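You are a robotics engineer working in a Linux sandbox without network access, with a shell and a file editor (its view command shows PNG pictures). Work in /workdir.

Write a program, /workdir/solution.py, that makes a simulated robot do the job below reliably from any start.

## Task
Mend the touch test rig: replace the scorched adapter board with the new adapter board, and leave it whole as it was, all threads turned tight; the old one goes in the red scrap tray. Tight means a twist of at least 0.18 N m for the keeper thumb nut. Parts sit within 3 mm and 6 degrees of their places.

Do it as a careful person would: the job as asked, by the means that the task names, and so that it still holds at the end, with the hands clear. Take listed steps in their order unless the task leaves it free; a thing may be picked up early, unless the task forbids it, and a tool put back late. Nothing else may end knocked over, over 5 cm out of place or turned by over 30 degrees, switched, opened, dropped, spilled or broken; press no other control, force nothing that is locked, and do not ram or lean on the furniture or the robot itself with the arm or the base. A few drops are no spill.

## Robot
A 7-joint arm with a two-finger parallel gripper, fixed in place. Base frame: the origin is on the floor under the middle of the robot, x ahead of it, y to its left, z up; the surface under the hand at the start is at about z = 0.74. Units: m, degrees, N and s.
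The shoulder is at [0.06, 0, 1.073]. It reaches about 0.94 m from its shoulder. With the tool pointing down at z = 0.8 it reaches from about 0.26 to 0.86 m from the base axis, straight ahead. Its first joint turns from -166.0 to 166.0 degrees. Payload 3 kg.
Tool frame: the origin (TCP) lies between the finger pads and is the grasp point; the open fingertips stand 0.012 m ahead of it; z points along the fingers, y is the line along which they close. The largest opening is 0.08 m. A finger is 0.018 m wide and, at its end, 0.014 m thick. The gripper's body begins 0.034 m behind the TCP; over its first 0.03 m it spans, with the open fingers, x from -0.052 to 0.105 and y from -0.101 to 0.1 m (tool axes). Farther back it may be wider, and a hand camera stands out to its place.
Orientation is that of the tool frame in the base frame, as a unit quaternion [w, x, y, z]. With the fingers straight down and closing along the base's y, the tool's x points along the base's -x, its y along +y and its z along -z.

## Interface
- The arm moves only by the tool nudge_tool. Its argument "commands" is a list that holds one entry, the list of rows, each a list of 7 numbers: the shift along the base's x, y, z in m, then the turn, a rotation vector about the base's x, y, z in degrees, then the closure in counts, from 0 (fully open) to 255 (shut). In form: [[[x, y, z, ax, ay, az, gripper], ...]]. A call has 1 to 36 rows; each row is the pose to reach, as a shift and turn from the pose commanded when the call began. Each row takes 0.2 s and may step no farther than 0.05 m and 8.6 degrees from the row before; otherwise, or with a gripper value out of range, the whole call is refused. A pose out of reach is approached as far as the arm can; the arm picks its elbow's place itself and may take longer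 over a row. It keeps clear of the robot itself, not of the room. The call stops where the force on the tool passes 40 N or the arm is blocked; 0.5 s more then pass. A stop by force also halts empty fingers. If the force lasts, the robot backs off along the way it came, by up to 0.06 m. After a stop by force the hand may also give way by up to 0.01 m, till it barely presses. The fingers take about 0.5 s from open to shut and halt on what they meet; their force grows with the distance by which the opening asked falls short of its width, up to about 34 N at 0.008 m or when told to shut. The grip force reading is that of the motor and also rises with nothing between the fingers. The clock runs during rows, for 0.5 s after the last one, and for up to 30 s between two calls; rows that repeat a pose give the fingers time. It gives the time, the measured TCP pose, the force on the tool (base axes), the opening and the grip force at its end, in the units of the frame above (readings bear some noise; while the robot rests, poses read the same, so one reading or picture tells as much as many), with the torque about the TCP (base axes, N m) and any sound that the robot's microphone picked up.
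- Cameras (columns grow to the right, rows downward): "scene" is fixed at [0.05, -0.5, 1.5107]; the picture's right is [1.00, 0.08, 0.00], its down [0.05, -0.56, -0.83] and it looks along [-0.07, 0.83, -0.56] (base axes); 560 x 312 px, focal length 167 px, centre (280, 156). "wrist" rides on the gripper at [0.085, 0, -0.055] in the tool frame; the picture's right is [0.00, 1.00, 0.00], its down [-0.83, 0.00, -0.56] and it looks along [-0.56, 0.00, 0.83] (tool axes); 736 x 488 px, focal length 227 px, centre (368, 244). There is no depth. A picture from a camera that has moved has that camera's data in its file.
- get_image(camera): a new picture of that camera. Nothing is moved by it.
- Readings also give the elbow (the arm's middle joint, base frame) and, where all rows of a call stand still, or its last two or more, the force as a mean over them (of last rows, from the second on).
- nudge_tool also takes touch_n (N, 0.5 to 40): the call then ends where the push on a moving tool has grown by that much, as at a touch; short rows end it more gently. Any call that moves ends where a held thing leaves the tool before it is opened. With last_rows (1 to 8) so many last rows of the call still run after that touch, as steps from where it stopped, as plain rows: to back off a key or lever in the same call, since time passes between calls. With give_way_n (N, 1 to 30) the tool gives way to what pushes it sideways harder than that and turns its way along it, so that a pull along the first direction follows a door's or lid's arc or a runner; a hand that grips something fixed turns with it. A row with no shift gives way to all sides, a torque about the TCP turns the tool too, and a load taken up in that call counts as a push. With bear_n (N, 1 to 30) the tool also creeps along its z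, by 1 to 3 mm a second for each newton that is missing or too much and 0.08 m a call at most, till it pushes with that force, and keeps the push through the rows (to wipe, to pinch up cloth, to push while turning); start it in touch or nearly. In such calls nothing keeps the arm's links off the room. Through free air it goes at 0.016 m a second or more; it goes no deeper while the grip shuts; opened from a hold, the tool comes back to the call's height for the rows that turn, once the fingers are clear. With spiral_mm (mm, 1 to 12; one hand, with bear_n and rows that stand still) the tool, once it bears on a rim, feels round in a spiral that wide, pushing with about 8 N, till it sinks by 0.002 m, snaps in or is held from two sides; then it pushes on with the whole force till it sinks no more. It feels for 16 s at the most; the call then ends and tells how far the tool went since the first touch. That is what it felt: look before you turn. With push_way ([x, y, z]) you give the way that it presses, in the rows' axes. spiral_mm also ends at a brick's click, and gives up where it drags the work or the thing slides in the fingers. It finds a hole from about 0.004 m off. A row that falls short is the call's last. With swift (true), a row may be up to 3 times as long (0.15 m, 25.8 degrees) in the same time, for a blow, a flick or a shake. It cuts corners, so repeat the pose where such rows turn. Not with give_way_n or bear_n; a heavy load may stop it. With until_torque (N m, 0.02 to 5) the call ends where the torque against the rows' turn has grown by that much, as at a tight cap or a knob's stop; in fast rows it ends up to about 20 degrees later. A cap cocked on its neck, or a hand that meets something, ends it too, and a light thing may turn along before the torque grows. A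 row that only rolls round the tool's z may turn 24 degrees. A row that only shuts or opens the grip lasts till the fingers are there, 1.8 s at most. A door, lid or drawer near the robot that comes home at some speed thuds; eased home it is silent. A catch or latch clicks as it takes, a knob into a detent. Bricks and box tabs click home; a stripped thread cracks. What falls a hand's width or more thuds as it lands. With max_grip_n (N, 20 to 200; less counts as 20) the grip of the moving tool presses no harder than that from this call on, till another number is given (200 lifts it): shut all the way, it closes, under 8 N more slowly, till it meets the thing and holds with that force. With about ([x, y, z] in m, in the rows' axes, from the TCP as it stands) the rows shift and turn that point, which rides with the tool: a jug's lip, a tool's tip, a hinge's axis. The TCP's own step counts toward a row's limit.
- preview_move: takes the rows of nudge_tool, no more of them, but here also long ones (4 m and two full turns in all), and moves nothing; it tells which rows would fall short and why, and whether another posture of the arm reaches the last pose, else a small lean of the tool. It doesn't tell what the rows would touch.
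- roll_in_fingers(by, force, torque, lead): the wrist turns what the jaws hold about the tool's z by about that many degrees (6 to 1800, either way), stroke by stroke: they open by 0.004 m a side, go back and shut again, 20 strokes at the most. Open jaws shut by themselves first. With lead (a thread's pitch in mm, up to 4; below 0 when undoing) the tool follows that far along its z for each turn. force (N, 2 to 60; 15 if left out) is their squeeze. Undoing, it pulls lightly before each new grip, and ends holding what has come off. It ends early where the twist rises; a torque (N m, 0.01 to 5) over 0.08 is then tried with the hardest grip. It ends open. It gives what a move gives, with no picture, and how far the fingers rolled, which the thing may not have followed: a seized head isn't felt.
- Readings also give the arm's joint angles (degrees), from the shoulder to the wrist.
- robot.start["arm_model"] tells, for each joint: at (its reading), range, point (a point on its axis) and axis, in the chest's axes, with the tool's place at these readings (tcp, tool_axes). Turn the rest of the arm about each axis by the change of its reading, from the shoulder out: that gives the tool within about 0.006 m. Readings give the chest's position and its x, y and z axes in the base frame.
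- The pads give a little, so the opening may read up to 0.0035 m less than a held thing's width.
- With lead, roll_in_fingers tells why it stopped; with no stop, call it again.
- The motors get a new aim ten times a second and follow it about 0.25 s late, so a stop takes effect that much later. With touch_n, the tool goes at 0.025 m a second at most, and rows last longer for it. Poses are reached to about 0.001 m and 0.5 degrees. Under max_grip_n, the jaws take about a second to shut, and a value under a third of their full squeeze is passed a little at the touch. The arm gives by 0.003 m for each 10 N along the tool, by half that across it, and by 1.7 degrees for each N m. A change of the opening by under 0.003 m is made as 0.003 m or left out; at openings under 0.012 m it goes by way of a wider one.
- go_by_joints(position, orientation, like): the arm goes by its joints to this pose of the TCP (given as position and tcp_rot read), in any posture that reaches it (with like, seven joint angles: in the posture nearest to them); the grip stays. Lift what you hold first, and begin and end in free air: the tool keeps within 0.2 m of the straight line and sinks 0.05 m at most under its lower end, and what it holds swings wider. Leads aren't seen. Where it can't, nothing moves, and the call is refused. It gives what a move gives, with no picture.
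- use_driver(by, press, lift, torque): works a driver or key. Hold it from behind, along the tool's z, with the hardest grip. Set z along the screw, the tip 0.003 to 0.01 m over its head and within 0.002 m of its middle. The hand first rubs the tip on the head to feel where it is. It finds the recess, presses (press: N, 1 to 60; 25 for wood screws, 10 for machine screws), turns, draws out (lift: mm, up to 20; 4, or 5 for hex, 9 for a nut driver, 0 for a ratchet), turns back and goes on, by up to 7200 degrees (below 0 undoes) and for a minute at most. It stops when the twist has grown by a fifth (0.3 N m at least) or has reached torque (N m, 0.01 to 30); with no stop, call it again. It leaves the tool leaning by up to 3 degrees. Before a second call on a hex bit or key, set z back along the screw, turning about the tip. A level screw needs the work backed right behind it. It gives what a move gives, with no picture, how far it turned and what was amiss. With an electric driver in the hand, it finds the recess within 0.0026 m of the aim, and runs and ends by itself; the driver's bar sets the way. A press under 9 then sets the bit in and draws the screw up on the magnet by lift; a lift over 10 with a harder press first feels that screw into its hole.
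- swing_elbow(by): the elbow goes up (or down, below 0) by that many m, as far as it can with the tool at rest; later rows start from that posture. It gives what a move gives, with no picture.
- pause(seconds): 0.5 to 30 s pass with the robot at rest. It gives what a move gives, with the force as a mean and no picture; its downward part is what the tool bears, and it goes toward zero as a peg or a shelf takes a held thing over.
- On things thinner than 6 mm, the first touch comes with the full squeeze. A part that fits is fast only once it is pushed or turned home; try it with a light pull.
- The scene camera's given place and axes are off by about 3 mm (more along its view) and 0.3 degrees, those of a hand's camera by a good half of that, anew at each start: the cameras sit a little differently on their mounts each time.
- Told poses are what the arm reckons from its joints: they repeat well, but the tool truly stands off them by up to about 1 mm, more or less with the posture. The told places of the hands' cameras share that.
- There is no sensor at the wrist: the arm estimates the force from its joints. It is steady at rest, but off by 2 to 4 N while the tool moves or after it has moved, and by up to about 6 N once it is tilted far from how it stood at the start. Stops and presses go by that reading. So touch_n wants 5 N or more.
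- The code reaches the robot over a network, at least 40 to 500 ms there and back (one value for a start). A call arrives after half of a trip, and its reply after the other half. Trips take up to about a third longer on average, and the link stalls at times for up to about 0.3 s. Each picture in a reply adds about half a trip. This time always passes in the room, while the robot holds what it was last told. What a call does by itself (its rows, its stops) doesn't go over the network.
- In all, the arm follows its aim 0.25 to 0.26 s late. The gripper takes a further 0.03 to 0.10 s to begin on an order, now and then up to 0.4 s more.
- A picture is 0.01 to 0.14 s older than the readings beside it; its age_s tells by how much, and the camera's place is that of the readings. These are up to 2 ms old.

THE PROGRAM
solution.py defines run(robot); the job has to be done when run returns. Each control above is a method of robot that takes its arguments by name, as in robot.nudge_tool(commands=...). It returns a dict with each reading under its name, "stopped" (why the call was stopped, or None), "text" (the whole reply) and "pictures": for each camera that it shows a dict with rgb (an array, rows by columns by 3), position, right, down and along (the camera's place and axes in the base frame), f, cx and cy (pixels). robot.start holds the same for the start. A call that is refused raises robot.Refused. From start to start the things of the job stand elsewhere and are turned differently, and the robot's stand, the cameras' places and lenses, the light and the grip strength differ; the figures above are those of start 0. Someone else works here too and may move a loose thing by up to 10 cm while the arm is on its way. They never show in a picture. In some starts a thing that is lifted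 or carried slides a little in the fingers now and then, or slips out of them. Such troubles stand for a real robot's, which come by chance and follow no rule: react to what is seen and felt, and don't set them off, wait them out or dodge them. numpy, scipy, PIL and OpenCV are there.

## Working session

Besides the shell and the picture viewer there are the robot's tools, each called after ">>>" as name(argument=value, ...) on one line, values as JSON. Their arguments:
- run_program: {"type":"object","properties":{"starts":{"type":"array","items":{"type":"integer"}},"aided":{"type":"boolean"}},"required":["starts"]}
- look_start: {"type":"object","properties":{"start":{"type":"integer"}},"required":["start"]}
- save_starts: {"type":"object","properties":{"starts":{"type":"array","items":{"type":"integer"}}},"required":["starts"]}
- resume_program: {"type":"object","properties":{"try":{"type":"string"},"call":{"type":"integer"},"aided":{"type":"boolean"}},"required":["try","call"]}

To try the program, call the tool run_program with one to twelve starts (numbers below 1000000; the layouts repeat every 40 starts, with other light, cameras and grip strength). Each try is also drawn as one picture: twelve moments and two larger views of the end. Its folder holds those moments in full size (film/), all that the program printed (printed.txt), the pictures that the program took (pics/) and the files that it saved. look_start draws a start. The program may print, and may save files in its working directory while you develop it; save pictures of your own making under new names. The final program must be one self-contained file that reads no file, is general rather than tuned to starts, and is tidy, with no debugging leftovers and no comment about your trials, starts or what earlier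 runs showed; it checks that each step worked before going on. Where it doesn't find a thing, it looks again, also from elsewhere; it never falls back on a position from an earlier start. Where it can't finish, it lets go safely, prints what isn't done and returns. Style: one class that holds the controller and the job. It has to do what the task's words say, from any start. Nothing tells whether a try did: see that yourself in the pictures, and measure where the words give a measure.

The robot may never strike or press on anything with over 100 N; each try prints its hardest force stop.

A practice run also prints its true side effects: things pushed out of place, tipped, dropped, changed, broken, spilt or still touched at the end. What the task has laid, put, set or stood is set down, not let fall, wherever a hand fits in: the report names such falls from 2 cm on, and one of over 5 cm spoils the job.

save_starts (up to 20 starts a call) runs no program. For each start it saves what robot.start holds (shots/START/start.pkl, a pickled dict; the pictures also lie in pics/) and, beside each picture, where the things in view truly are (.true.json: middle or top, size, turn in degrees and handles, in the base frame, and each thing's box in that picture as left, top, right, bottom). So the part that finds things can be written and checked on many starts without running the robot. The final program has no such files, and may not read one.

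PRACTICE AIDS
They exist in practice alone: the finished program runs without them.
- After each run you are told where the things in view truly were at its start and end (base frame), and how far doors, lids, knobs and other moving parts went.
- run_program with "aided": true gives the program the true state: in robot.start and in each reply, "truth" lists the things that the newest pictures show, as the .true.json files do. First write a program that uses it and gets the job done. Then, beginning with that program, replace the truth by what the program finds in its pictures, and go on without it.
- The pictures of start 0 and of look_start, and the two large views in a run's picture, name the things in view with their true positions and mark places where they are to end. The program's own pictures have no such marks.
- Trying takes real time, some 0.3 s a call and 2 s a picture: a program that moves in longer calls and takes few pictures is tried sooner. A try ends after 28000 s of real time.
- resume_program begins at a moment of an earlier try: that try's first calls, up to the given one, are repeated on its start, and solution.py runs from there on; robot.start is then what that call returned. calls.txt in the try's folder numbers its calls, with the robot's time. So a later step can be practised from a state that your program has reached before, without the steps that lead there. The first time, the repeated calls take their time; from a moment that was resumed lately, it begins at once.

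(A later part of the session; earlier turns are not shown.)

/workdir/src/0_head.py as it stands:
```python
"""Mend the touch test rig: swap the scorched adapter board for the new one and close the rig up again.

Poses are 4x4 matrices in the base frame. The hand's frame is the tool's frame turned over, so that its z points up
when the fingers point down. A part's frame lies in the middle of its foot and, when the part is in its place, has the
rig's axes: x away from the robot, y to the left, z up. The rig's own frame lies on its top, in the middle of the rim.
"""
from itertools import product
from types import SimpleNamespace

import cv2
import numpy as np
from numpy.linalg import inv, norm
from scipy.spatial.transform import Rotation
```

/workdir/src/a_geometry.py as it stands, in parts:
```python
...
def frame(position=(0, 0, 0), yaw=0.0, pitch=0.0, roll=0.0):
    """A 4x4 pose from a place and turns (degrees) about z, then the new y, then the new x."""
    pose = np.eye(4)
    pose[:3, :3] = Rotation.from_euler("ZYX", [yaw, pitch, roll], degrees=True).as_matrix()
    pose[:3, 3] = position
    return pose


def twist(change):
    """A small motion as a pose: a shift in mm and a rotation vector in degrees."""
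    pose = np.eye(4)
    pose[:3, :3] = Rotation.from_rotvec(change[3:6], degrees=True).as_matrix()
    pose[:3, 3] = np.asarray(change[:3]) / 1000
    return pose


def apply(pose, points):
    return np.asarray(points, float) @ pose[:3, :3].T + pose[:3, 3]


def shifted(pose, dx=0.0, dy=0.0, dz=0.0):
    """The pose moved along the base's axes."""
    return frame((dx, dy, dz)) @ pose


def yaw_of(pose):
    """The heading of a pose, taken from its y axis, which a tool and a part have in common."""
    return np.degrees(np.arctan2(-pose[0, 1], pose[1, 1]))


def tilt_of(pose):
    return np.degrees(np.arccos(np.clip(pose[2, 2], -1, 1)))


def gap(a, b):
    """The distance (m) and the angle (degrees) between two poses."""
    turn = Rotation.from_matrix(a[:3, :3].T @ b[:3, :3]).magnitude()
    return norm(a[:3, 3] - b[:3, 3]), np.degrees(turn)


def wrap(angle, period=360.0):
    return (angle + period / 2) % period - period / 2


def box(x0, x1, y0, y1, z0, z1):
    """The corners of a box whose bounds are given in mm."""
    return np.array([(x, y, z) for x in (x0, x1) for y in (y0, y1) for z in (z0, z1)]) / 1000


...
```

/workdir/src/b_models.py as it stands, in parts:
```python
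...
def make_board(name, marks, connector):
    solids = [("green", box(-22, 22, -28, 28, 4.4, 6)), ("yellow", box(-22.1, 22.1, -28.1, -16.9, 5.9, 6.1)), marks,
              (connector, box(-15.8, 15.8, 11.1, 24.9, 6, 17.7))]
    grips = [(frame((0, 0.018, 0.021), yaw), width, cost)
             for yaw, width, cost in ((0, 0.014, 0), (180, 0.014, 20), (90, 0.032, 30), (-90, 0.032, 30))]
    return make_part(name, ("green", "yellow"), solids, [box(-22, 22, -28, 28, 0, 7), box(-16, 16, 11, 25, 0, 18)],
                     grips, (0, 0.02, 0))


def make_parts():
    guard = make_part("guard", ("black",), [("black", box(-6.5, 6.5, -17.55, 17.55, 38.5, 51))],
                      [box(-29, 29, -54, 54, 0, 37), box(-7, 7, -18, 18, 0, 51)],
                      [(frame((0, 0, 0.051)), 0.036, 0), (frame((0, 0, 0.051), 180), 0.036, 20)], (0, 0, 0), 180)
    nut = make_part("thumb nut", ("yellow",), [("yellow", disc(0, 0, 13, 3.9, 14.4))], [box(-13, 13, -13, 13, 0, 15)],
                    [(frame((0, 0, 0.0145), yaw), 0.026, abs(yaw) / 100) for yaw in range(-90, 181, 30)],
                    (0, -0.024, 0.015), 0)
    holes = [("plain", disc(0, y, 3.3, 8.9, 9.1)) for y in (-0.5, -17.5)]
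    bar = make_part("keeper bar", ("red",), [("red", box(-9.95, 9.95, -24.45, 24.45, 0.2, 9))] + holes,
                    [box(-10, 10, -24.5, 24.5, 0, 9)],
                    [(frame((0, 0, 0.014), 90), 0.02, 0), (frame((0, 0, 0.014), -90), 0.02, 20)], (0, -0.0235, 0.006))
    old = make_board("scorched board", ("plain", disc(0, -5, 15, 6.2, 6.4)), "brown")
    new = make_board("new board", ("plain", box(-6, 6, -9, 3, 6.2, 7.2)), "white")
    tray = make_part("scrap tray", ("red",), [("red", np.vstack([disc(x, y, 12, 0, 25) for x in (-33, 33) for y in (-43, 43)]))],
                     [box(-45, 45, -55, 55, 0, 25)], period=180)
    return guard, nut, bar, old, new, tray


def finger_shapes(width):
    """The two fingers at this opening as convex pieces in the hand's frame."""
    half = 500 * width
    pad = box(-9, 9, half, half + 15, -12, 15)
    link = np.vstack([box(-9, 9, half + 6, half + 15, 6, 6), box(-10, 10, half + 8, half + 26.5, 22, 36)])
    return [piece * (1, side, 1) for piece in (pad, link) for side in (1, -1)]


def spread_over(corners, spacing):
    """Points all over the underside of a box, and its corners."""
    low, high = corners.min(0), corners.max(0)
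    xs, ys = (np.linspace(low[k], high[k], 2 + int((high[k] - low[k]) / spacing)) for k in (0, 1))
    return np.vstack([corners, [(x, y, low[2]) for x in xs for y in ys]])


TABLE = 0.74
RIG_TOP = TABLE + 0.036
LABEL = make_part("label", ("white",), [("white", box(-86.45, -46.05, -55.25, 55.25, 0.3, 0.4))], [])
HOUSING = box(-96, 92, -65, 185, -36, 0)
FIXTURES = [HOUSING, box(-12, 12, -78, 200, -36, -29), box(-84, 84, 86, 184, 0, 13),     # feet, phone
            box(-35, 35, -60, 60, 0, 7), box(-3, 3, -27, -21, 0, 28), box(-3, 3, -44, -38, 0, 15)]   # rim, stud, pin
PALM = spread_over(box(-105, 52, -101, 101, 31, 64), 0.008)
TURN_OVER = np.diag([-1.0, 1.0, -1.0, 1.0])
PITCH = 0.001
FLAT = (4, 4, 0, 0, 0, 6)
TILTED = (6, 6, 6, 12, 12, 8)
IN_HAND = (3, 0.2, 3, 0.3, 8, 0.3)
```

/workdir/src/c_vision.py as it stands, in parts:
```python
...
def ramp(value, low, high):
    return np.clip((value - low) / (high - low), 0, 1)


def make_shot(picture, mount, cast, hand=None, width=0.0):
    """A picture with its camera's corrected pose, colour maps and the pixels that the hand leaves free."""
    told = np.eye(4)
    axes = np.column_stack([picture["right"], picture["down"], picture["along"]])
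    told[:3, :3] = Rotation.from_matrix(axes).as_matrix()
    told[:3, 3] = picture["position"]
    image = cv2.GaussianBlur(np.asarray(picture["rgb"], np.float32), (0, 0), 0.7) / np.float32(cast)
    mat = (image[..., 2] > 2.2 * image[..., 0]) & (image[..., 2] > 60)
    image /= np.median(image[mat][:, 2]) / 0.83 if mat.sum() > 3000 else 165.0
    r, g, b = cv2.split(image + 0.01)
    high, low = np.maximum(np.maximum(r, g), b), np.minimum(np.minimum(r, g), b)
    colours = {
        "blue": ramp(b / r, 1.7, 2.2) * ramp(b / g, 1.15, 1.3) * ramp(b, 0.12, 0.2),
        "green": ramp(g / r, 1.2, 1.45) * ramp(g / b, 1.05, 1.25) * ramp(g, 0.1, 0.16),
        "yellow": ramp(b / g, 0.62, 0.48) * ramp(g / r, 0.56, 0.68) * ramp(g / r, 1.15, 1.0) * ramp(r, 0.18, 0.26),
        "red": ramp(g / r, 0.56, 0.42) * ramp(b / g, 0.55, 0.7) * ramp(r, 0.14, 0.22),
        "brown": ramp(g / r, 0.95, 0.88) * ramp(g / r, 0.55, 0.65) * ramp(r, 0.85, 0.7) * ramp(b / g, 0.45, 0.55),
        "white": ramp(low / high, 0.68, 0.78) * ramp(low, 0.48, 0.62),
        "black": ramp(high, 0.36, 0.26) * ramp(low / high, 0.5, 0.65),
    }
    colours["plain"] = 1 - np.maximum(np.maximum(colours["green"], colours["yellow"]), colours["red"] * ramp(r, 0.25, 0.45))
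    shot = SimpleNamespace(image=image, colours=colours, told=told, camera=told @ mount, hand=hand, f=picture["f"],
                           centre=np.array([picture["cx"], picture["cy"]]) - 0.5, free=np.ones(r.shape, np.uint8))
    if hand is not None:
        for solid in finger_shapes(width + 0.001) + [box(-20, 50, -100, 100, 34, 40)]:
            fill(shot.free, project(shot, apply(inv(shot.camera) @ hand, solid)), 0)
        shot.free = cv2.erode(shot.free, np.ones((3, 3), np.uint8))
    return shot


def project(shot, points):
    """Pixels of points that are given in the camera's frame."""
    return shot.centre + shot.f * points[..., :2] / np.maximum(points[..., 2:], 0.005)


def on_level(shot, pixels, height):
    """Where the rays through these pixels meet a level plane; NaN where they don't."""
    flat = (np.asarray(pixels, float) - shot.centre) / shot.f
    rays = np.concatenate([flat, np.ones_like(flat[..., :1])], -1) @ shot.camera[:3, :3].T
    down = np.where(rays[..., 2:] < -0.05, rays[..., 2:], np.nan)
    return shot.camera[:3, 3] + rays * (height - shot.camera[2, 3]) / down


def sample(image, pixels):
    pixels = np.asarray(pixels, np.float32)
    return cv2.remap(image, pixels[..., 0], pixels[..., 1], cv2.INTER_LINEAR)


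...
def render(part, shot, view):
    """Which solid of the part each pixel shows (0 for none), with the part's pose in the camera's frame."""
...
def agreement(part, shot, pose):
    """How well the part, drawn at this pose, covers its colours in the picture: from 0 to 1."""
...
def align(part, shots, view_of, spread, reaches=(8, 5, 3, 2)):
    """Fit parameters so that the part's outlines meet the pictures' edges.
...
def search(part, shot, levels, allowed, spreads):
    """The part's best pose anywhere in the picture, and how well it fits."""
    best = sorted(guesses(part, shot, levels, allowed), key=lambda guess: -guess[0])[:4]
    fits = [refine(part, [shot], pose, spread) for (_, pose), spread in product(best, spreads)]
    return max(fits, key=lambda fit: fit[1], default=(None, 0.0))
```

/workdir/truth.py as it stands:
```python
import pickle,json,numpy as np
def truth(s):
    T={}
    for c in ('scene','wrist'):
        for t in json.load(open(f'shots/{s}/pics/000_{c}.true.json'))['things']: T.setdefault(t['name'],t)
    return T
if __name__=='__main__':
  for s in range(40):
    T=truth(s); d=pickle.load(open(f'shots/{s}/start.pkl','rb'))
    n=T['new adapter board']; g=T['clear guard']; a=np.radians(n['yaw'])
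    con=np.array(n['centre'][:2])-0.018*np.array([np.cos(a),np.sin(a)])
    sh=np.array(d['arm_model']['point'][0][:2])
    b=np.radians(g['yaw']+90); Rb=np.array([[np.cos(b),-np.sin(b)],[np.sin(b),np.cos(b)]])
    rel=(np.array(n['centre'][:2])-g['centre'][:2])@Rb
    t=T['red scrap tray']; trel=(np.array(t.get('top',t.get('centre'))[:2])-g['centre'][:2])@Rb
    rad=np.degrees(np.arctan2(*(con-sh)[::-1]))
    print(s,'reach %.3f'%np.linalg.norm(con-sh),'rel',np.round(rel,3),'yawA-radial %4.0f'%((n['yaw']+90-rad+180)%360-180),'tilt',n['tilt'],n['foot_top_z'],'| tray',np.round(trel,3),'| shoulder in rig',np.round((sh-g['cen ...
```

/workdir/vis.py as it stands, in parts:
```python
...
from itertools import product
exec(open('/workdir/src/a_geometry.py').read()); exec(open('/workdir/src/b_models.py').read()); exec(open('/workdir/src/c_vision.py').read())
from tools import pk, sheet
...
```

View /workdir/v/a.png

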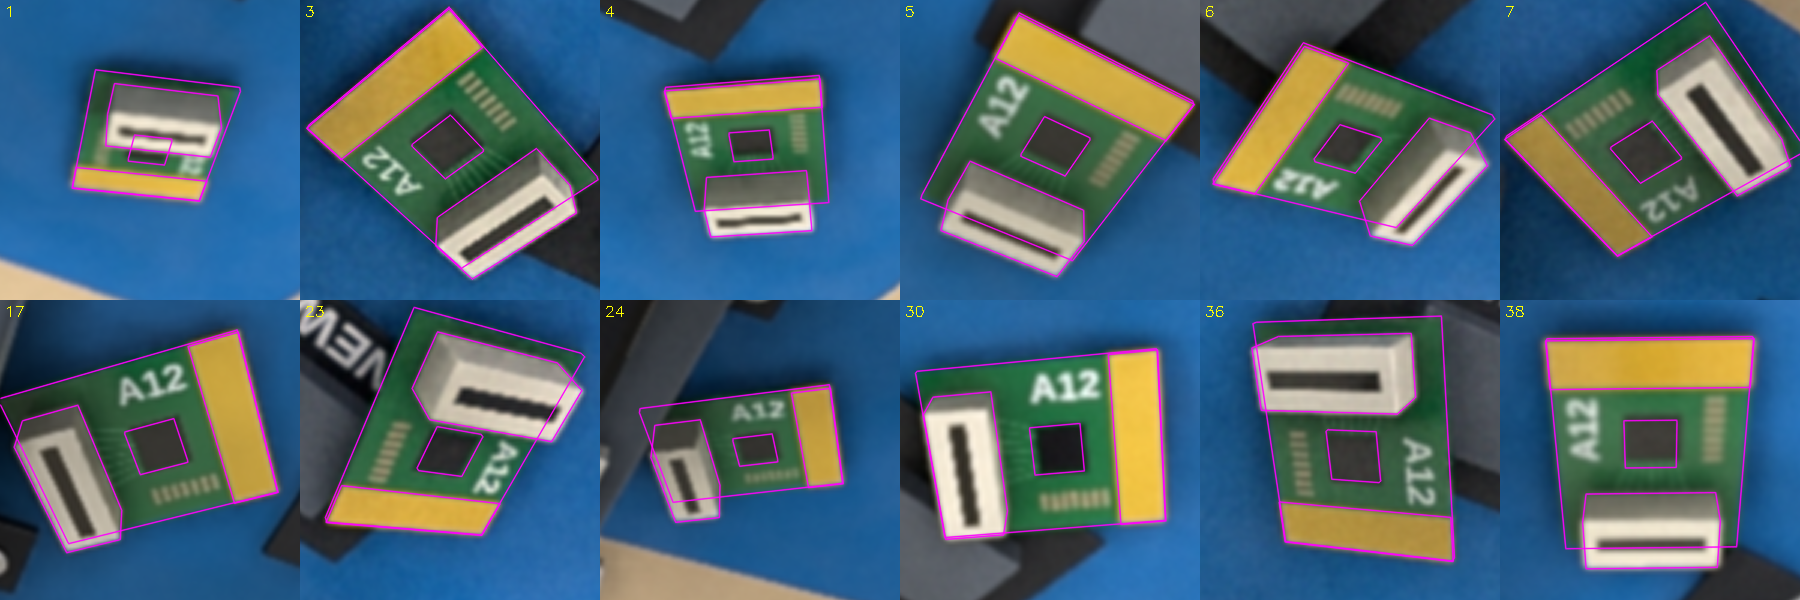

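```bash
cd /workdir; python - <<'E'
s=open('src/b_models.py').read()
s=s.replace('box(-6.5, 6.5, -17.55, 17.55, 38.5, 51)','box(-6.5, 6.5, -17.55, 17.55, 37.9, 50.4)')
s=s.replace('6.2, 7.2)), "white")','6.2, 7.2)), "pale")')
s=s.replace('''(connector, box(-15.8, 15.8, 11.1, 24.9, 6, 17.7))]''','''(connector, box(-15.8, 15.8, 11.1, 24.9, 6, 17.7)), ("plain", box(-12.5, 12.5, 16, 20, 17.7, 17.8))]''')
s=s.replace('''[("white", box(-86.45, -46.05, -55.25, 55.25, 0.3, 0.4))], [])''','''[("white", box(-20.2, 20.2, -55.25, 55.25, 0.3, 0.4))], [], seat=(-0.06625, 0, 0),
                  period=180)''')
s=s.replace('''IN_HAND = (3, 0.2, 3, 0.3, 8, 0.3)
''','''IN_HAND = (3, 0.2, 3, 0.3, 8, 0.3)
GOOD_FIT = 0.55
TIGHT = 0.27
''')
open('src/b_models.py','w').write(s)
s=open('src/c_vision.py').read()
s=s.replace('''        "black": ramp(high''','''        "pale": ramp(low / high, 0.6, 0.75) * ramp(low, 0.2, 0.5),
        "black": ramp(high''')
s=s.replace('''def make_shot(picture, mount, cast, hand=None, width=0.0):
    """A picture with its camera's corrected pose, colour maps and the pixels that the hand leaves free."""
    told = np.eye(4)
    axes = np.column_stack([picture["right"], picture["down"], picture["along"]])
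    told[:3, :3] = Rotation.from_matrix(axes).as_matrix()
    told[:3, 3] = picture["position"]
''','''def camera_of(picture):
    pose = frame(picture["position"])
    pose[:3, :3] = Rotation.from_matrix(np.column_stack([picture[axis] for axis in ("right", "down", "along")])).as_matrix()
    return pose


def make_shot(picture, mount, cast, hand=None, width=0.0):
    """A picture with its camera's corrected pose, colour maps and the pixels that the hand leaves free."""
    told = camera_of(picture)
''')
open('src/c_vision.py','w').write(s)
E
cat > src/d_job.py <<'E'

class RigMender:
    """Controller and job. A step that has to begin anew raises InterruptedError, one that can't be done RuntimeError."""

    def __init__(self, robot):
        self.robot = robot
        self.parts = make_parts()
        self.guard, self.nut, self.bar, self.old, self.new, self.tray = self.parts
        self.note(robot.start)
        self.aim = self.hand
        self.opening = self.width
        chest = np.array(robot.start["chest axes"]).T
        self.shoulder = robot.start["chest position"] + chest @ robot.start["arm_model"]["point"][1]
        self.hand_from_camera = inv(camera_of(robot.start["pictures"]["wrist"])) @ self.hand
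        self.mount, self.cast = np.eye(4), np.ones(3)
        self.rig = None
        self.held = self.hold = self.hold_seen = self.hold_width = None

    # ------------------------------------------------------------ moving

    def note(self, reply):
        w, x, y, z = reply["tcp_rot"]
        tool = frame(reply["position"])
        tool[:3, :3] = Rotation.from_quat([x, y, z, w]).as_matrix()
        self.reply, self.hand, self.width = reply, tool @ TURN_OVER, reply["grip_width"]

    def follow(self, poses, **options):
        """Send the hand through these poses, a row each. False if the robot stopped it on the way."""
        closure = float(np.clip(255 * (1 - self.opening / 0.08), 0, 255))
        while poses:
            rows = []
            for pose in poses[:36]:
                turn = Rotation.from_matrix(pose[:3, :3] @ self.aim[:3, :3].T).as_rotvec(degrees=True)
                rows.append([*map(float, pose[:3, 3] - self.aim[:3, 3]), *map(float, turn), closure])
                if norm(turn) > 171:
                    break
            self.note(self.robot.nudge_tool(commands=[rows], **options))
            self.aim = self.hand if self.reply["stopped"] else poses[len(rows) - 1]
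            poses = poses[len(rows):]
            if self.held and self.opening == 0 and self.width < self.hold_width - 0.006:
                self.lose("slipped out of the fingers")
            if self.reply["stopped"]:
                return False
        return True

    def polar(self, pose):
        """A hand's pose as bearing, radius, height, yaw from the bearing (as the wrist can turn it) and lean."""
        x, y = pose[:2, 3] - self.shoulder[:2]
        bearing = np.degrees(np.arctan2(y, x))
        axis = np.cross((0, 0, 1), pose[:3, 2])
        lean = axis * tilt_of(pose) / max(norm(axis), 1e-9)
        yaw = yaw_of(twist([0, 0, 0, *-lean]) @ pose)
        return np.array([bearing, np.hypot(x, y), pose[2, 3], 60 + wrap(yaw - bearing - 60), *lean[:2]])

    def from_polar(self, bearing, radius, height, yaw=0.0, lean_x=0.0, lean_y=0.0):
        place = apply(frame((*self.shoulder[:2], height), bearing), (radius, 0, 0))
        return frame(place) @ twist([0, 0, 0, lean_x, lean_y, 0]) @ frame(yaw=bearing + yaw)

    def line(self, start, goal, step, turn=8.0):
        """Poses from one pose to another, at most `step` m and `turn` degrees apart; the start isn't among them."""
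        a, b = self.polar(start), self.polar(goal)
        change = b - a
        distance = norm([np.radians(change[0]) * max(a[1], b[1]), change[1], change[2]])
        angle = abs(change[0] + change[3]) + 1.1 * norm(change[4:])
        count = int(max(distance / step, angle / turn)) + 1
        return [self.from_polar(*(a + change * k / count)) for k in range(1, count + 1)]

    def move(self, goal, step=0.01, turn=8.0, **options):
        return self.follow(self.line(self.aim, goal, step, turn), **options)

    def travel(self, goal):
        """Go to a pose over whatever lies between. A held part is kept low, so that it can't fall far."""
        path = [self.aim] + self.line(self.aim, goal, 0.01, 2.7)
        heights = np.array([pose[2, 3] for pose in path])
        if self.rig is not None:
            heights += [max((0.012 if self.held else 0.018) - self.clearance(pose, 0.015), 0) for pose in path]
        index = np.arange(len(path))
        heights = (heights - 0.005 * np.abs(index - index[:, None])).max(1)
        path = [shifted(pose, dz=height - pose[2, 3]) for pose, height in zip(path, heights)]
        rows = self.line(self.aim, path[0], 0.015) + path[:-1:3] + [path[-1]] + self.line(path[-1], goal, 0.01) + [goal]
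        if not self.follow(rows):
            self.move(shifted(self.hand, dz=0.03))
            raise InterruptedError("the arm was stopped on its way")
        if gap(self.hand, goal)[0] > 0.005:
            self.aim = self.hand

    def settle(self, goal):
        """Take the last few millimetres to a pose in free air, going by the measured pose."""
        for _ in range(2):
            distance, angle = gap(self.hand, goal)
            if distance > 0.0004 or angle > 0.5:
                self.aim = self.hand
                self.follow(self.line(self.aim, goal, 0.005, 4) + [goal])
        if gap(self.hand, goal)[0] > 0.004:
            raise InterruptedError("the hand doesn't reach its place")

    def feel(self, goal, way, beyond=0.0, force=7.0):
        """Go gently along `way` to a pose, or past it, till the hand meets something. Gives how far short it is."""
        way = np.array(way, float)
        short = (goal[:3, 3] - self.hand[:3, 3]) @ way
        for _ in range(4):
            before = short
            free = self.move(shifted(goal, *(way * beyond)), 0.002 if beyond else 0.004, touch_n=force)
            short = (goal[:3, 3] - self.hand[:3, 3]) @ way
            if free or short < 0.001 or before - short < 0.0007:
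                break
        return short

    def press(self, force):
        """Push straight down with this force, then ease off. True if something snapped home."""
        self.move(shifted(self.aim, dz=-0.0007 * force - 0.003), 0.001, touch_n=force)
        snapped = any("heard" in line and ("snap" in line or "click" in line) for line in self.reply["text"].split("\n"))
        self.follow([self.hand])
        return snapped

    def set_opening(self, opening):
        if opening != self.opening:
            self.opening = opening
            self.follow([self.aim] * 2)

    # ------------------------------------------------------------ room to move

    def reachable(self, hand):
        """Whether the arm, with a margin, can take this pose."""
        bearing, radius, _, yaw = self.polar(hand)[:4]
        outward = frame(yaw=bearing)[:3, 0]
        across = outward - hand[:3, 2] * (outward @ hand[:3, 2])
        wrist = hand[:3, 3] + 0.207 * hand[:3, 2] - 0.088 * across / norm(across)
        return norm(wrist - self.shoulder) < 0.708 and radius > 0.3 and -88 < yaw < 205 and tilt_of(hand) < 42

    def ground(self, points, margin, skip=()):
        """The height of whatever stands under these points, or within the margin of them."""
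        x, y, _ = apply(inv(self.rig), points).T
        heights = TABLE + np.maximum(x - 0.085, 0) / 0.7 * (np.abs(y - 0.05) < 0.29)    # the leaflet leans back there
        things = [(self.rig, FIXTURES)] + [(part.pose, part.bulk) for part in self.parts
                                           if part.pose is not None and part is not self.held and part not in skip]
        for pose, boxes in things:
            flat = frame(pose[:3, 3], yaw_of(pose))
            places = apply(inv(flat), points)[:, :2]
            for corners in boxes:
                corners = apply(inv(flat) @ pose, corners)
                over = ((places > corners.min(0)[:2] - margin) & (places < corners.max(0)[:2] + margin)).all(1)
                heights[over] = np.maximum(heights[over], corners[:, 2].max() + pose[2, 3])
        return heights

    def clearance(self, hand, margin, opening=None, skip=()):
        """How far the hand at this pose, and unless an opening is given also what it holds, stays above everything."""
        points = [PALM, *finger_shapes(self.width if opening is None else opening)]
        if self.held and opening is None:
            points += [apply(self.hold, spread_over(corners, 0.01)) for corners in self.held.bulk]
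        points = apply(hand, np.vstack(points))
        return (points[:, 2] - self.ground(points, margin, skip)).min()

    def fits(self, hand, opening, skip=()):
        """Whether the open hand can come to this pose along its own axis."""
        return all(self.reachable(pose) and self.clearance(pose, 0.002, opening, skip) > 0.0005
                   for pose in (hand, hand @ frame((0, 0, 0.02)), hand @ frame((0, 0, 0.04))))

    def plan_grip(self, part):
        """The plainest way to take the part as it lies: the hand's pose in its frame, and the width to be held."""
        options = sorted(product(part.grips, range(-30, 31, 5), (0, -8, 8, -16, 16)),
                         key=lambda o: o[0][2] + 10 * bool(o[1] or o[2]) + abs(o[1]) + 3 * abs(o[2]))
        for (grip, width, _), lean, roll in options:
            rise = 0.009 * abs(np.sin(np.radians(lean))) + (width / 2 + 0.015) * abs(np.sin(np.radians(roll))) / 2
            grip = grip @ frame((0, 0, rise), 0, lean, roll)
            if self.fits(part.pose @ grip, width + 0.013, [part]):
                return grip, width
        raise RuntimeError(f"there is no way to take the {part.name} as it lies")

    def free_places(self, near):
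        """Places on the bench, nearest first, where the held part can be set down and taken up squarely again."""
        part = self.held
        grip, width, _ = min(part.grips, key=lambda grip: grip[2])
        outline = np.vstack([spread_over(corners, 0.01) for corners in part.bulk])
        heading = yaw_of(inv(self.rig) @ self.hand @ self.hold)
        yaws = sorted(heading + np.arange(-180, 180, 30), key=lambda yaw: abs(yaw - heading))
        places = product(np.arange(-0.19, 0.02, 0.02), np.arange(-0.21, 0.42, 0.02))
        for x, y in sorted(places, key=lambda place: norm(place - np.asarray(near))):
            for yaw in yaws:
                pose = self.rig @ frame((x, y, TABLE - RIG_TOP), yaw)
                if self.ground(apply(pose, outline), 0.025).max() > TABLE + 0.001:
                    break
                if self.fits(shifted(pose, dz=0.002) @ inv(self.hold), self.hold_width + 0.014) \
                        and self.fits(pose @ grip, width + 0.02):
                    yield pose
                    break

    # ------------------------------------------------------------ looking

    def look(self):
        picture = self.robot.get_image(camera="wrist")["pictures"]["wrist"]
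        return make_shot(picture, self.mount, self.cast, camera_of(picture) @ self.hand_from_camera, self.width)

    def past_held(self, shot):
        """The picture without the pixels that the held part covers."""
        covered = render(self.held, shot, inv(shot.camera) @ shot.hand @ self.hold)
        return SimpleNamespace(**{**vars(shot), "free": shot.free * (cv2.dilate(covered, np.ones((9, 9))) == 0)})

    def find_rig(self):
        """Find the rig by its label: first where the start's pictures show the blue mat, then all round."""
        seen = []
        for picture in self.robot.start["pictures"].values():
            shot = make_shot(picture, self.mount, self.cast)
            places = on_level(shot, np.argwhere(shot.colours["blue"] > 0.5)[:, ::-1], TABLE)[:, :2] - self.shoulder[:2]
            seen += [place for place in places[::7] if 0.3 < norm(place) < 1.0]
        first = np.degrees(np.median([np.arctan2(y, x) for x, y in seen])) if seen else 0.0
        height = max(self.hand[2, 3], 1.02)
        for bearing in [np.clip(first, -70, 70)] + sorted(range(-90, 91, 30), key=lambda bearing: abs(bearing - first)):
            self.travel(self.from_polar(bearing, 0.47, height))
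            shot = self.look()
            label, quality = search(LABEL, shot, [RIG_TOP], lambda place, _: norm(place - self.shoulder) < 0.95, [FLAT])
            if quality > 0.75:
                if label[:3, 0] @ (label[:3, 3] - self.shoulder) < 0:
                    label = label @ frame(yaw=180)
                self.rig = label @ inv(LABEL.seat)
                self.place_parts()
                if self.calibrate():
                    return
                self.rig = None
        raise RuntimeError("the rig isn't to be seen")

    def place_parts(self):
        for part in (self.guard, self.nut, self.bar, self.old):
            part.pose, part.steady = self.rig @ part.seat, True

    def calibrate(self):
        """From three views of the label: the rig's exact place, how the camera sits and the colour of the light."""
        self.travel(self.rig @ frame((-0.1, 0.05, 0.22)))
        overview = self.look()
        shots = []
        for yaw in (-60, 0, 70):
            self.travel(self.rig @ frame((-0.02, 0, 0.095), yaw))
            shots.append(self.look())
        label = self.rig @ LABEL.seat
        change, met = align(LABEL, shots, lambda change, shot: inv(shot.told @ twist(change[6:])) @ label @ twist(change),
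                            (10, 10, 0, 0, 0, 5, 2, 2, 3, 0.3, 0.3, 0.3), (12, 8, 4, 2))
        if met < 0.8:
            return False
        self.mount, label = twist(change[6:]), label @ twist(change)
        self.rig = label @ inv(LABEL.seat)
        self.place_parts()
        paper = apply(inv(shots[1].camera) @ label, spread_over(0.9 * LABEL.solids[0][1], 0.003))
        white = np.percentile(sample(shots[1].image, project(shots[1], paper)[None])[0], 70, axis=0)
        self.cast = self.cast * white / white.mean()
        overview.camera = overview.told @ self.mount
        for part in (self.tray, self.new):
            self.sight(part, overview)
        return True

    def may_lie(self, part, place, level):
        """Whether the part could lie at this place: on the bench or the rig, and not where its look-alike is."""
        x, y, _ = apply(inv(self.rig), place)
        inside = min(*((x, y) - HOUSING.min(0)[:2]), *(HOUSING.max(0)[:2] - (x, y)))
        alike = [other for other in self.parts if other is not part and other.steady and other.colours == part.colours
                 and other is not self.tray]
        return -0.45 < x < 0.125 and abs(y) < 0.6 and (inside > -0.02 if level == RIG_TOP else inside < 0.005) \
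            and all(norm(other.pose[:2, 3] - place[:2]) > 0.03 for other in alike)

    def sight(self, part, shot):
        """Look for the part in a picture, first where it was last. True if it is there; its pose is then noted."""
        pose, quality = (None, 0.0) if part.pose is None else refine(part, [shot], part.pose, FLAT)
        if quality < 0.8:
            found = search(part, shot, (TABLE, RIG_TOP), lambda place, level: self.may_lie(part, place, level),
                           [FLAT] if part is self.tray else [FLAT, TILTED])
            if found[1] > quality + 0.03:
                pose, quality = found
        if quality < GOOD_FIT:
            return False
        if part.period < 360:
            turn = yaw_of(self.rig if part.pose is None else part.pose) - yaw_of(pose)
            pose = pose @ frame(yaw=turn - wrap(turn, part.period) if part.period else turn)
        part.pose = pose
        return True

    def scan(self, part):
        """Look for the part all over the bench, the nearest view to its last place first."""
        views = [self.rig @ frame((x, y, 0.19), yaw) for x, y, yaw in (
            (-0.06, 0.04, 0), (-0.08, 0.3, 0), (-0.08, -0.22, 0), (-0.2, 0.05, 0), (-0.04, 0.12, 70), (-0.04, -0.02, -60))]
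        last = self.hand if part.pose is None else part.pose
        for view in sorted(views[:4], key=lambda view: gap(view, last)[0]) + views[4:]:
            self.travel(self.within_reach(view))
            shot = self.look()
            if self.sight(part, self.past_held(shot) if self.held else shot):
                return
        raise RuntimeError(f"the {part.name} isn't to be seen")

    def within_reach(self, hand):
        """The nearest pose toward the robot that the arm can take and that is clear of everything."""
        bearing, radius, height, yaw = self.polar(hand)[:4]
        for radius in np.arange(max(radius, 0.33), 0.3, -0.01):
            hand = self.from_polar(bearing, radius, height, np.clip(yaw, -80, 190))
            if self.reachable(hand) and self.clearance(hand, 0.015) > 0.018:
                break
        return hand

    def survey(self, part):
        """Measure from two sides just how a loose part lies."""
        for _ in range(4):
            if part.pose is None:
                self.scan(part)
            shots = []
            for yaw in (-30, 40):
                bearing, radius, height = self.polar(part.pose)[:3]
                self.travel(self.within_reach(self.from_polar(bearing, radius + 0.015, height + 0.1, yaw)))
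                shots.append(self.look())
                if not self.sight(part, shots[-1]):
                    part.pose = None
                    break
            else:
                pose, quality = refine(part, shots, part.pose, TILTED)
                if tilt_of(pose) < 2.5:
                    pose, quality = refine(part, shots, frame(pose[:3, 3], yaw_of(pose)), (3, 3, 3, 0, 0, 6))
                if quality > GOOD_FIT:
                    part.pose, part.steady = pose, True
                    return
        raise RuntimeError(f"it isn't clear how the {part.name} lies")

    def confirm(self, part):
        """Check with a new picture that the part lies about where it is thought to, and note just where."""
        pose, quality = refine(part, [self.look()], part.pose, FLAT)
        distance, angle = gap(pose, part.pose)
        part.steady = quality > GOOD_FIT and distance < 0.005 and (angle < 8 or not part.period)
        if part.steady:
            part.pose = pose if part.period else frame(pose[:3, 3]) @ frame(-part.pose[:3, 3]) @ part.pose
        return part.steady

    def see_hold(self, shot):
        """The held part's pose in the hand as the picture shows it, and how well that fits."""
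        hold, part = self.hold, self.held
        change, met = align(part, [shot], lambda change, shot: inv(shot.camera) @ shot.hand @ twist(change) @ hold, IN_HAND,
                            (12, 8, 5, 3, 2))
        hold = twist(change) @ hold
        return hold, np.sqrt(met * agreement(part, shot, shot.hand @ hold))

    def has_slid(self, shot):
        """Whether the held part has moved in the fingers since it was last seen; if so, note where it is now."""
        seen, quality = self.see_hold(shot)
        slide = seen @ inv(self.hold_seen)
        distance, angle = gap(slide, np.eye(4))
        if distance < 0.0008 and angle < 2:
            return False
        self.hold, self.hold_seen = slide @ self.hold, seen
        return True

    # ------------------------------------------------------------ handling

    def lose(self, why):
        part, self.held = self.held, None
        part.pose = self.hand @ self.hold
        part.steady = False
        raise InterruptedError(f"the {part.name} {why}")

    def pick(self, part):
        """Take a part and lift it out of its place."""
        if not part.steady:
            self.survey(part)
        grip, width = self.plan_grip(part)
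        self.opening = width + 0.013
        self.travel(part.pose @ grip @ frame((0, 0, 0.04)))
        if not self.confirm(part):
            raise InterruptedError(f"the {part.name} isn't where it was")
        goal = part.pose @ grip
        self.settle(goal @ frame((0, 0, 0.025)))
        if self.feel(goal, -goal[:3, 2]) < 0.004:
            self.set_opening(0)
        if abs(self.width - width) > 0.003:
            part.steady = False
            self.set_opening(width + 0.013)
            self.move(self.hand @ frame((0, 0, 0.04)))
            raise InterruptedError(f"the fingers missed the {part.name}")
        square = min((pose for pose, _, _ in part.grips), key=lambda pose: gap(pose, grip)[1])
        off = inv(square) @ inv(part.pose) @ self.hand
        lean = np.degrees(np.arctan2(off[0, 2], off[2, 2]))
        self.held, self.hold_width = part, self.width
        self.hold = inv(square @ frame((off[0, 3], 0, off[2, 3]), 0, lean))
        self.hold_seen, _ = self.see_hold(self.look())
        rise = 0.012
        if self.rig_offset(part) < 0.004:
            rise = self.entry(part)
            if part is self.nut:
                self.unscrew()
        if not self.move(shifted(part.pose, dz=rise) @ inv(self.hold) if part is not self.nut else shifted(self.aim, dz=0.012), 0.003):
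            self.release()
            raise InterruptedError(f"the {part.name} is stuck")

    def rig_offset(self, part):
        """How far the part is, sideways, from its place in the rig."""
        return norm((inv(self.rig @ part.seat) @ part.pose)[:2, 3])

    def entry(self, part):
        """How far above its place a part is clear of what guides it there."""
        return 0.034 - part.seat[2, 3] if part in (self.nut, self.bar) else 0.013

    def held_squarely(self):
        """Whether the part is held as the rig leaves room for."""
        grip = min(self.held.grips, key=lambda grip: grip[2])[0]
        if self.held is self.nut:
            return norm(inv(self.hold)[:2, 3]) < 0.0012 and abs(self.hold[2, 3] + grip[2, 3]) < 0.004 and tilt_of(self.hold) < 3
        distance, angle = gap(inv(self.hold), grip)
        return distance < 0.005 and angle < 6

    def bring(self, pose, height):
        """Carry the held part to this height above a pose, allowing for any slide in the fingers. Gives a picture."""
        self.travel(shifted(pose, dz=height) @ inv(self.hold))
        for _ in range(4):
            shot = self.look()
            if not self.has_slid(shot):
                break
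            self.move(shifted(pose, dz=height) @ inv(self.hold), 0.005, 4)
        return shot

    def release(self):
        """Open the fingers, draw them back and see whether the part stays as it was put."""
        part, self.held = self.held, None
        part.pose = self.hand @ self.hold
        if tilt_of(part.pose) < 8:
            part.pose = frame(part.pose[:3, 3], yaw_of(part.pose))
        self.set_opening(self.hold_width + 0.014)
        self.move(self.aim @ frame((0, 0, 0.04)))
        return self.confirm(part)

    def set_down(self, pose):
        """Lower the held part till it stands, and let go. False, and still held, if it meets something on the way."""
        short = self.feel(pose @ inv(self.hold), (0, 0, -1), 0.012)
        if short > 0.005:
            self.move(shifted(self.hand, dz=0.015))
            return False
        self.hold = inv(self.hand) @ pose
        self.release()
        return True

    def park(self, near):
        """Set the held part down on a free piece of the bench near this place (in the rig's frame)."""
        taken = []
        for pose in self.free_places(near):
            if any(gap(pose, other)[0] < 0.035 for other in taken):
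                continue
            shot = self.past_held(self.bring(pose, 0.025))
            floor = apply(inv(shot.camera) @ pose, spread_over(self.held.bulk[0] * (1.3, 1.3, 0), 0.003))
            pixels = project(shot, floor)[None]
            busy = sum(sample(shot.colours[colour], pixels) for colour in ("red", "green", "yellow", "black"))
            if (busy * sample(shot.free, pixels) > 0.7).mean() < 0.04 and self.set_down(pose):
                return
            taken.append(pose)
        raise RuntimeError(f"there is no room to set the {self.held.name} down")

    def insert(self, pose, rest=0.0):
        """Lower the held part into its place till it rests there, or `rest` m above it."""
        for dx, dy in ((0, 0), (0, 0), (0.001, 0), (-0.001, 0), (0, 0.001), (0, -0.001)):
            aim = pose @ frame((dx, dy, 0))
            self.bring(aim, self.entry(self.held))
            if not self.held_squarely():
                break
            self.settle(shifted(aim, dz=self.entry(self.held)) @ inv(self.hold))
            if self.feel(shifted(aim, dz=rest) @ inv(self.hold), (0, 0, -1), 0.008) < 0.002:
                return
            self.move(shifted(aim, dz=self.entry(self.held)) @ inv(self.hold), 0.004)
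        self.regrip()

    def regrip(self):
        name = self.held.name
        self.park(apply(inv(self.rig), self.hand[:3, 3])[:2])
        raise InterruptedError(f"the {name} has to be taken anew")

    # ------------------------------------------------------------ the thumb nut

    def turn_nut(self, yaw, lead=PITCH, **options):
        """Turn the hand about the stud to this yaw (from the bearing), rising or sinking with the thread."""
        height, now = self.polar(self.aim)[2:4]
        bearing, radius = self.polar(self.rig @ self.nut.seat)[:2]
        goal = self.from_polar(bearing, radius, height + lead * (yaw - now) / 360, yaw)
        return self.move(goal, turn=12.5 if self.opening == 0 else 22, **options)

    def regrip_nut(self, yaw):
        """Let go of the nut, swing back to this yaw and take it again."""
        bearing, radius = self.polar(self.rig @ self.nut.seat)[:2]
        self.opening = 0.037
        self.follow([self.aim, self.from_polar(bearing, radius, self.hand[2, 3], self.polar(self.aim)[3])])
        self.turn_nut(yaw, 0.0)
        self.set_opening(0)

    def nut_is_free(self):
        """Pull lightly at the nut: True if it comes along."""
        before = self.hand[2, 3]
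        self.follow([shifted(self.aim, dz=0.0015)] + [shifted(self.aim, dz=before + 0.003 - self.aim[2, 3])] * 2)
        return self.hand[2, 3] - before > 0.0017

    def unscrew(self):
        for _ in range(26):
            self.turn_nut(STROKE[1])
            if self.nut_is_free():
                return
            self.regrip_nut(STROKE[0])
        self.release()
        raise RuntimeError("the thumb nut doesn't come off")

    def nut_is_tight(self):
        """Turn on in small steps and average the twist, whose single readings are noisy."""
        self.regrip_nut(45)
        twists = []
        for step in range(1, 17):
            self.turn_nut(45 - 3 * step)
            twists.append(self.reply["ft_torque"][2])
            if step >= 5 and not 0.08 < np.mean(twists[-5:]) < TIGHT:
                break
        return np.mean(twists[-5:]) >= TIGHT

    def screw_on(self):
        """Start the nut, which rests on the stud's tip, on its thread and turn it down tight."""
        for _ in range(5):
            self.follow([shifted(self.aim, dz=-0.0015)])
            self.turn_nut(STROKE[0])
            if not self.nut_is_free():
                break
            self.feel(shifted(self.hand, dz=-0.003), (0, 0, -1), 0.006, 6)
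            self.regrip_nut(STROKE[1])
        else:
            self.move(shifted(self.aim, dz=0.014), 0.003)
            self.regrip()
        for _ in range(24):
            self.regrip_nut(STROKE[1])
            before = self.hand[2, 3]
            ran = self.turn_nut(STROKE[0], until_torque=0.33)
            left = (inv(self.rig @ self.nut.seat) @ self.hand @ self.hold)[2, 3]
            if (not ran or left < 0.002 and before - self.hand[2, 3] < 0.0002) and self.nut_is_tight():
                return
        self.release()
        raise RuntimeError("the thumb nut doesn't get tight")

    # ------------------------------------------------------------ the job

    def take_off(self, part, near):
        self.pick(part)
        self.park(near)

    def in_tray(self):
        x, y, z = (inv(self.tray.pose) @ self.old.pose)[:3, 3]
        return abs(x) < 0.03 and abs(y) < 0.04 and z < 0.02

    def discard(self):
        """Lay the scorched board in the scrap tray."""
        if self.tray.pose is None:
            self.scan(self.tray)
        self.pick(self.old)
        for _ in range(5):
            tray = self.tray.pose
            places = (tray @ frame((0, 0, 0.004), yaw) @ frame((0, -0.006, 0)) for yaw in (0, 180, 90, -90, 30, -30))
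            pose = next((pose for pose in places if self.fits(pose @ inv(self.hold), 0.028, [self.tray])), None)
            if pose is None:
                raise RuntimeError("the hand doesn't fit over the scrap tray")
            if not self.sight(self.tray, self.past_held(self.bring(pose, 0.04))):
                self.scan(self.tray)
            elif gap(tray, self.tray.pose)[0] < 0.006 and gap(tray, self.tray.pose)[1] < 12 and self.set_down(pose):
                break
        if self.held or not self.old.steady or not self.in_tray():
            raise InterruptedError("the scorched board isn't in the tray")

    def install(self, part):
        """Put a part into its place in the rig, make it fast and see that it sits there."""
        self.pick(part)
        if not self.held_squarely():
            self.regrip()
        seat = self.rig @ part.seat
        if part is self.nut:
            seat = frame(seat[:3, 3], self.polar(seat)[0] + STROKE[1] + yaw_of(self.hold))
            self.insert(seat, 0.0065)
            self.screw_on()
        elif part is self.guard:
            self.insert(seat, 0.0013)
            if not (self.press(29) or self.press(35)):
                self.release()
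                raise InterruptedError("the guard didn't snap in")
        else:
            self.insert(seat)
            self.press(12)
        self.hold = inv(self.hand) @ seat
        if not self.release() or self.rig_offset(part) > 0.0018 or gap(part.pose, seat)[1] > 4:
            part.steady = False
            raise InterruptedError(f"the {part.name} doesn't sit in its place")

    def persist(self, step, *arguments):
        """Do a step, beginning it anew whenever something gets in its way."""
        for _ in range(10):
            try:
                if self.held:
                    self.park(apply(inv(self.rig), self.hand[:3, 3])[:2])
                return step(*arguments)
            except InterruptedError as trouble:
                print(f"Trying again: {trouble}.")
        raise RuntimeError("it went wrong too often")

    def stand_clear(self):
        """Set down whatever is held, and raise the hand."""
        try:
            if self.held:
                self.park(apply(inv(self.rig), self.hand[:3, 3])[:2])
        except (InterruptedError, RuntimeError, self.robot.Refused):
            if self.held:
                self.feel(shifted(self.hand, dz=-0.15), (0, 0, -1))
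                self.release()
        self.aim = self.hand
        self.move(shifted(self.hand, dz=0.03))
        bearing, radius, height = self.polar(self.hand)[:3]
        self.move(self.from_polar(bearing, min(radius, 0.55), max(height, 0.95)), 0.03)

    def mend(self):
        steps = [("find the rig", self.find_rig),
                 ("take the guard off", self.take_off, self.guard, (-0.17, 0.05)),
                 ("take the thumb nut off", self.take_off, self.nut, (-0.11, -0.12)),
                 ("take the keeper bar off", self.take_off, self.bar, (-0.03, -0.13)),
                 ("lay the scorched board in the tray", self.discard),
                 ("put the new board in", self.install, self.new),
                 ("put the keeper bar back", self.install, self.bar),
                 ("turn the thumb nut on tight", self.install, self.nut),
                 ("snap the guard back on", self.install, self.guard)]
        try:
            while steps:
                self.persist(*steps[0][1:])
                steps.pop(0)
            print("The rig is mended.")
        except (RuntimeError, self.robot.Refused) as trouble:
            print(f"Giving up: {trouble}. Not done: {'; '.join(step[0] for step in steps)}.")
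        self.stand_clear()


def run(robot):
    RigMender(robot).mend()
E
sed -i 's/^PITCH = 0.001/PITCH = 0.001\nSTROKE = (-70, 100)/' src/b_models.py
# parts are compared by identity
python - <<'E'
s=open('/workdir/src/d_job.py').read()
s=s.replace("part is not self.held and part not in skip]","part is not self.held and part is not skip]")
s=s.replace("skip=()","skip=None").replace("width + 0.013, [part])","width + 0.013, part)").replace("0.028, [self.tray])","0.028, self.tray)")
s=s.replace("if part in (self.nut, self.bar) else","if part is self.nut or part is self.bar else")
open('/workdir/src/d_job.py','w').write(s)
E
cat > src/z_dev.py <<'E'


# ---- dev logging
import pickle, functools, traceback, time
_log = open('log.txt', 'w'); _n = [0]; _depth = [0]
def L(*a): print('  ' * _depth[0] + ' '.join(str(x) for x in a), file=_log, flush=True)
def _p(self, T):
    if T is None: return None
    R = inv(self.rig) @ T if self.rig is not None else T
    return '(%.1f %.1f %.1f y%.1f t%.1f)' % (*(R[:3, 3] * 1000), yaw_of(R), tilt_of(R))
def _h(T): return '(%.1f %.1f %.1f r%s)' % (*(T[:3, 3] * 1000), np.round(Rotation.from_matrix(T[:3, :3]).as_rotvec(degrees=True), 1))
def _wrap(name):
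    f = getattr(RigMender, name)
    @functools.wraps(f)
    def g(self, *a, **k):
        part = next((x for x in a if hasattr(x, 'bulk')), None)
        if name in _BIG: L('>', name, part.name if part else '', 't=%.0f' % self.reply['clock']); _depth[0] += 1
        try: r = f(self, *a, **k)
        except Exception as e:
            if not getattr(e, 'seen', 0): e.seen = 1; L('!!', name, repr(e))
            raise
        finally:
            if name in _BIG: _depth[0] -= 1
        if name in ('sight', 'confirm', 'survey'): L(name, part.name, r, _p(self, part.pose))
        elif name == 'see_hold': L(name, _h(r[0] @ inv(self.hold)), 'q=%.2f' % r[1])
        elif name == 'plan_grip': L(name, _h(r[0]), r[1])
        elif name == 'feel': L(name, 'short %.1f' % (r * 1000), 'off', np.round((inv(a[0]) @ self.hand)[:2, 3] * 1000, 1))
        elif name == 'pick': L('held', _h(inv(self.hold)), self.width)
        elif name == 'calibrate': L(name, r, _h(self.mount), _h(self.rig), np.round(self.cast, 2))
        elif name in ('has_slid', 'press', 'nut_is_tight') and (r or name != 'has_slid'): L(name, r, _p(self, self.hand))
        return r
    setattr(RigMender, name, g)
_BIG = ('take_off', 'discard', 'install', 'park', 'unscrew', 'screw_on', 'scan', 'regrip')
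for _name in _BIG + ('sight', 'confirm', 'survey', 'see_hold', 'plan_grip', 'feel', 'pick', 'calibrate', 'has_slid', 'press', 'nut_is_tight'):
    if hasattr(RigMender, _name): _wrap(_name)
_refine = refine
def refine(part, shots, pose, spread):
    r = _refine(part, shots, pose, spread)
    import sys
    if sys._getframe(1).f_code.co_name in ('confirm', 'survey'): L('  q=%.2f' % r[1])
    return r
class _Spy:
    def __init__(s, r): s._r = r; s.job = None; s.rows = open('rows.txt', 'w'); s.k = 0
    def __getattr__(s, n): return getattr(s._r, n)
    def nudge_tool(s, **k):
        r = s._r.nudge_tool(**k); s.k += 1
        heard = [x for x in r['text'].split('\n') if x.startswith('heard')]
        print(s.k, r['clock'], len(k['commands'][0]), {a: b for a, b in k.items() if a != 'commands'}, r['position'], r['ft_force'], r['ft_torque'], r['grip_width'], r['gripper_force'], r['joint angles'][6], r['stopped'] or '', heard or '', file=s.rows, flush=True)
        if heard or (r['stopped'] and not set(k) & {'touch_n', 'until_torque'}): L('* call', s.k, heard, r['stopped'])
        return r
    def get_image(s, **k):
        r = s._r.get_image(**k); s.k += 1; _n[0] += 1; j = s.job
        p = dict(r['pictures']['wrist']); p['rgb'] = cv2.imencode('.png', p['rgb'])[1]
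        pickle.dump(dict(pic=p, mount=j.mount, cast=j.cast, width=j.width, rig=j.rig, hfc=j.hand_from_camera, held=j.held and j.held.name, hold=j.hold,
                         poses={q.name: q.pose for q in j.parts}, truth=r.get('truth'), call=s.k), open('shot_%03d.pkl' % _n[0], 'wb'))
        t = ''
        for x in r.get('truth') or []:
            if j.rig is not None and 'centre' in x and 'leaflet' not in x['name']:
                v = (*np.round(apply(inv(j.rig), x['centre']) * 1000).astype(int).tolist(), round(wrap(x['yaw'] + 90 - yaw_of(j.rig))), x['tilt'])
                if s.__dict__.setdefault('last', {}).get(x['name']) != v: t += ' %s%s' % (x['name'].split()[0 if 'board' in x['name'] else -1], v); s.last[x['name']] = v
        L('[pic %d]' % _n[0], t)
        return r
def run(robot):
    spy = _Spy(robot); job = spy.job = RigMender(spy); t = time.time()
    try: job.mend()
    except Exception: L(traceback.format_exc()); print(traceback.format_exc()[-600:])
    L('end t=%.0f real=%.0f calls=%d' % (job.reply['clock'], time.time() - t, spy.k))
E
cat > build.sh <<'E'
#!/bin/bash
cd /workdir/src; cat 0_head.py a_geometry.py b_models.py c_vision.py d_job.py > ../clean.py
if [ "$1" = final ]; then cp ../clean.py ../solution.py; else cat ../clean.py z_dev.py > ../solution.py; fi
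cd ..; python -c "import solution" && python -m pyflakes clean.py 2>/dev/null; wc -l clean.py
E
chmod +x build.sh; ./build.sh
```

```text
971 clean.py
```

>>> run_program(starts=[0], aided=true)

```text
start 0: the program ran to its end; ended at 380 s after 221 calls; force stops 0; side effects: none; picture: runs/015_start0/film.png
truly, at the start (base frame, m): new adapter board middle [0.606, 0.488, 0.749], turned -41.0 degrees; keeper bar middle [0.664, 0.062, 0.786], turned -90.0 degrees; keeper thumb nut middle [0.664, 0.061, 0.798], turned -90.0 degrees; clear guard middle [0.664, 0.085, 0.802], turned -90.0 degrees; scorched adapter board middle [0.664, 0.105, 0.785], turned -90.0 degrees; red scrap tray top [0.654, -0.2, 0.744], turned -90.0 degrees
truly, at the end (base frame, m): new adapter board middle [0.664, 0.105, 0.785], turned -90.0 degrees; keeper bar middle [0.663, 0.061, 0.786], turned -90.0 degrees; keeper thumb nut middle [0.664, 0.061, 0.804], turned 62.0 degrees; clear guard middle [0.493, 0.134, 0.765], turned -90.0 degrees; scorched adapter board middle [0.653, -0.204, 0.753], turned -91.0 degrees; red scrap tray top [0.654, -0.2, 0.744], turned -90.0 degrees; test rig leaflet middle [0.912, 0.165, 0.873], turned -107.0 degrees; red scrap tray middle [0.654, -0.2, 0.752], turned -90.0 degrees
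Giving up: there is no room to set the thumb nut down. Not done: turn the thumb nut on tight; snap the guard back on.
```

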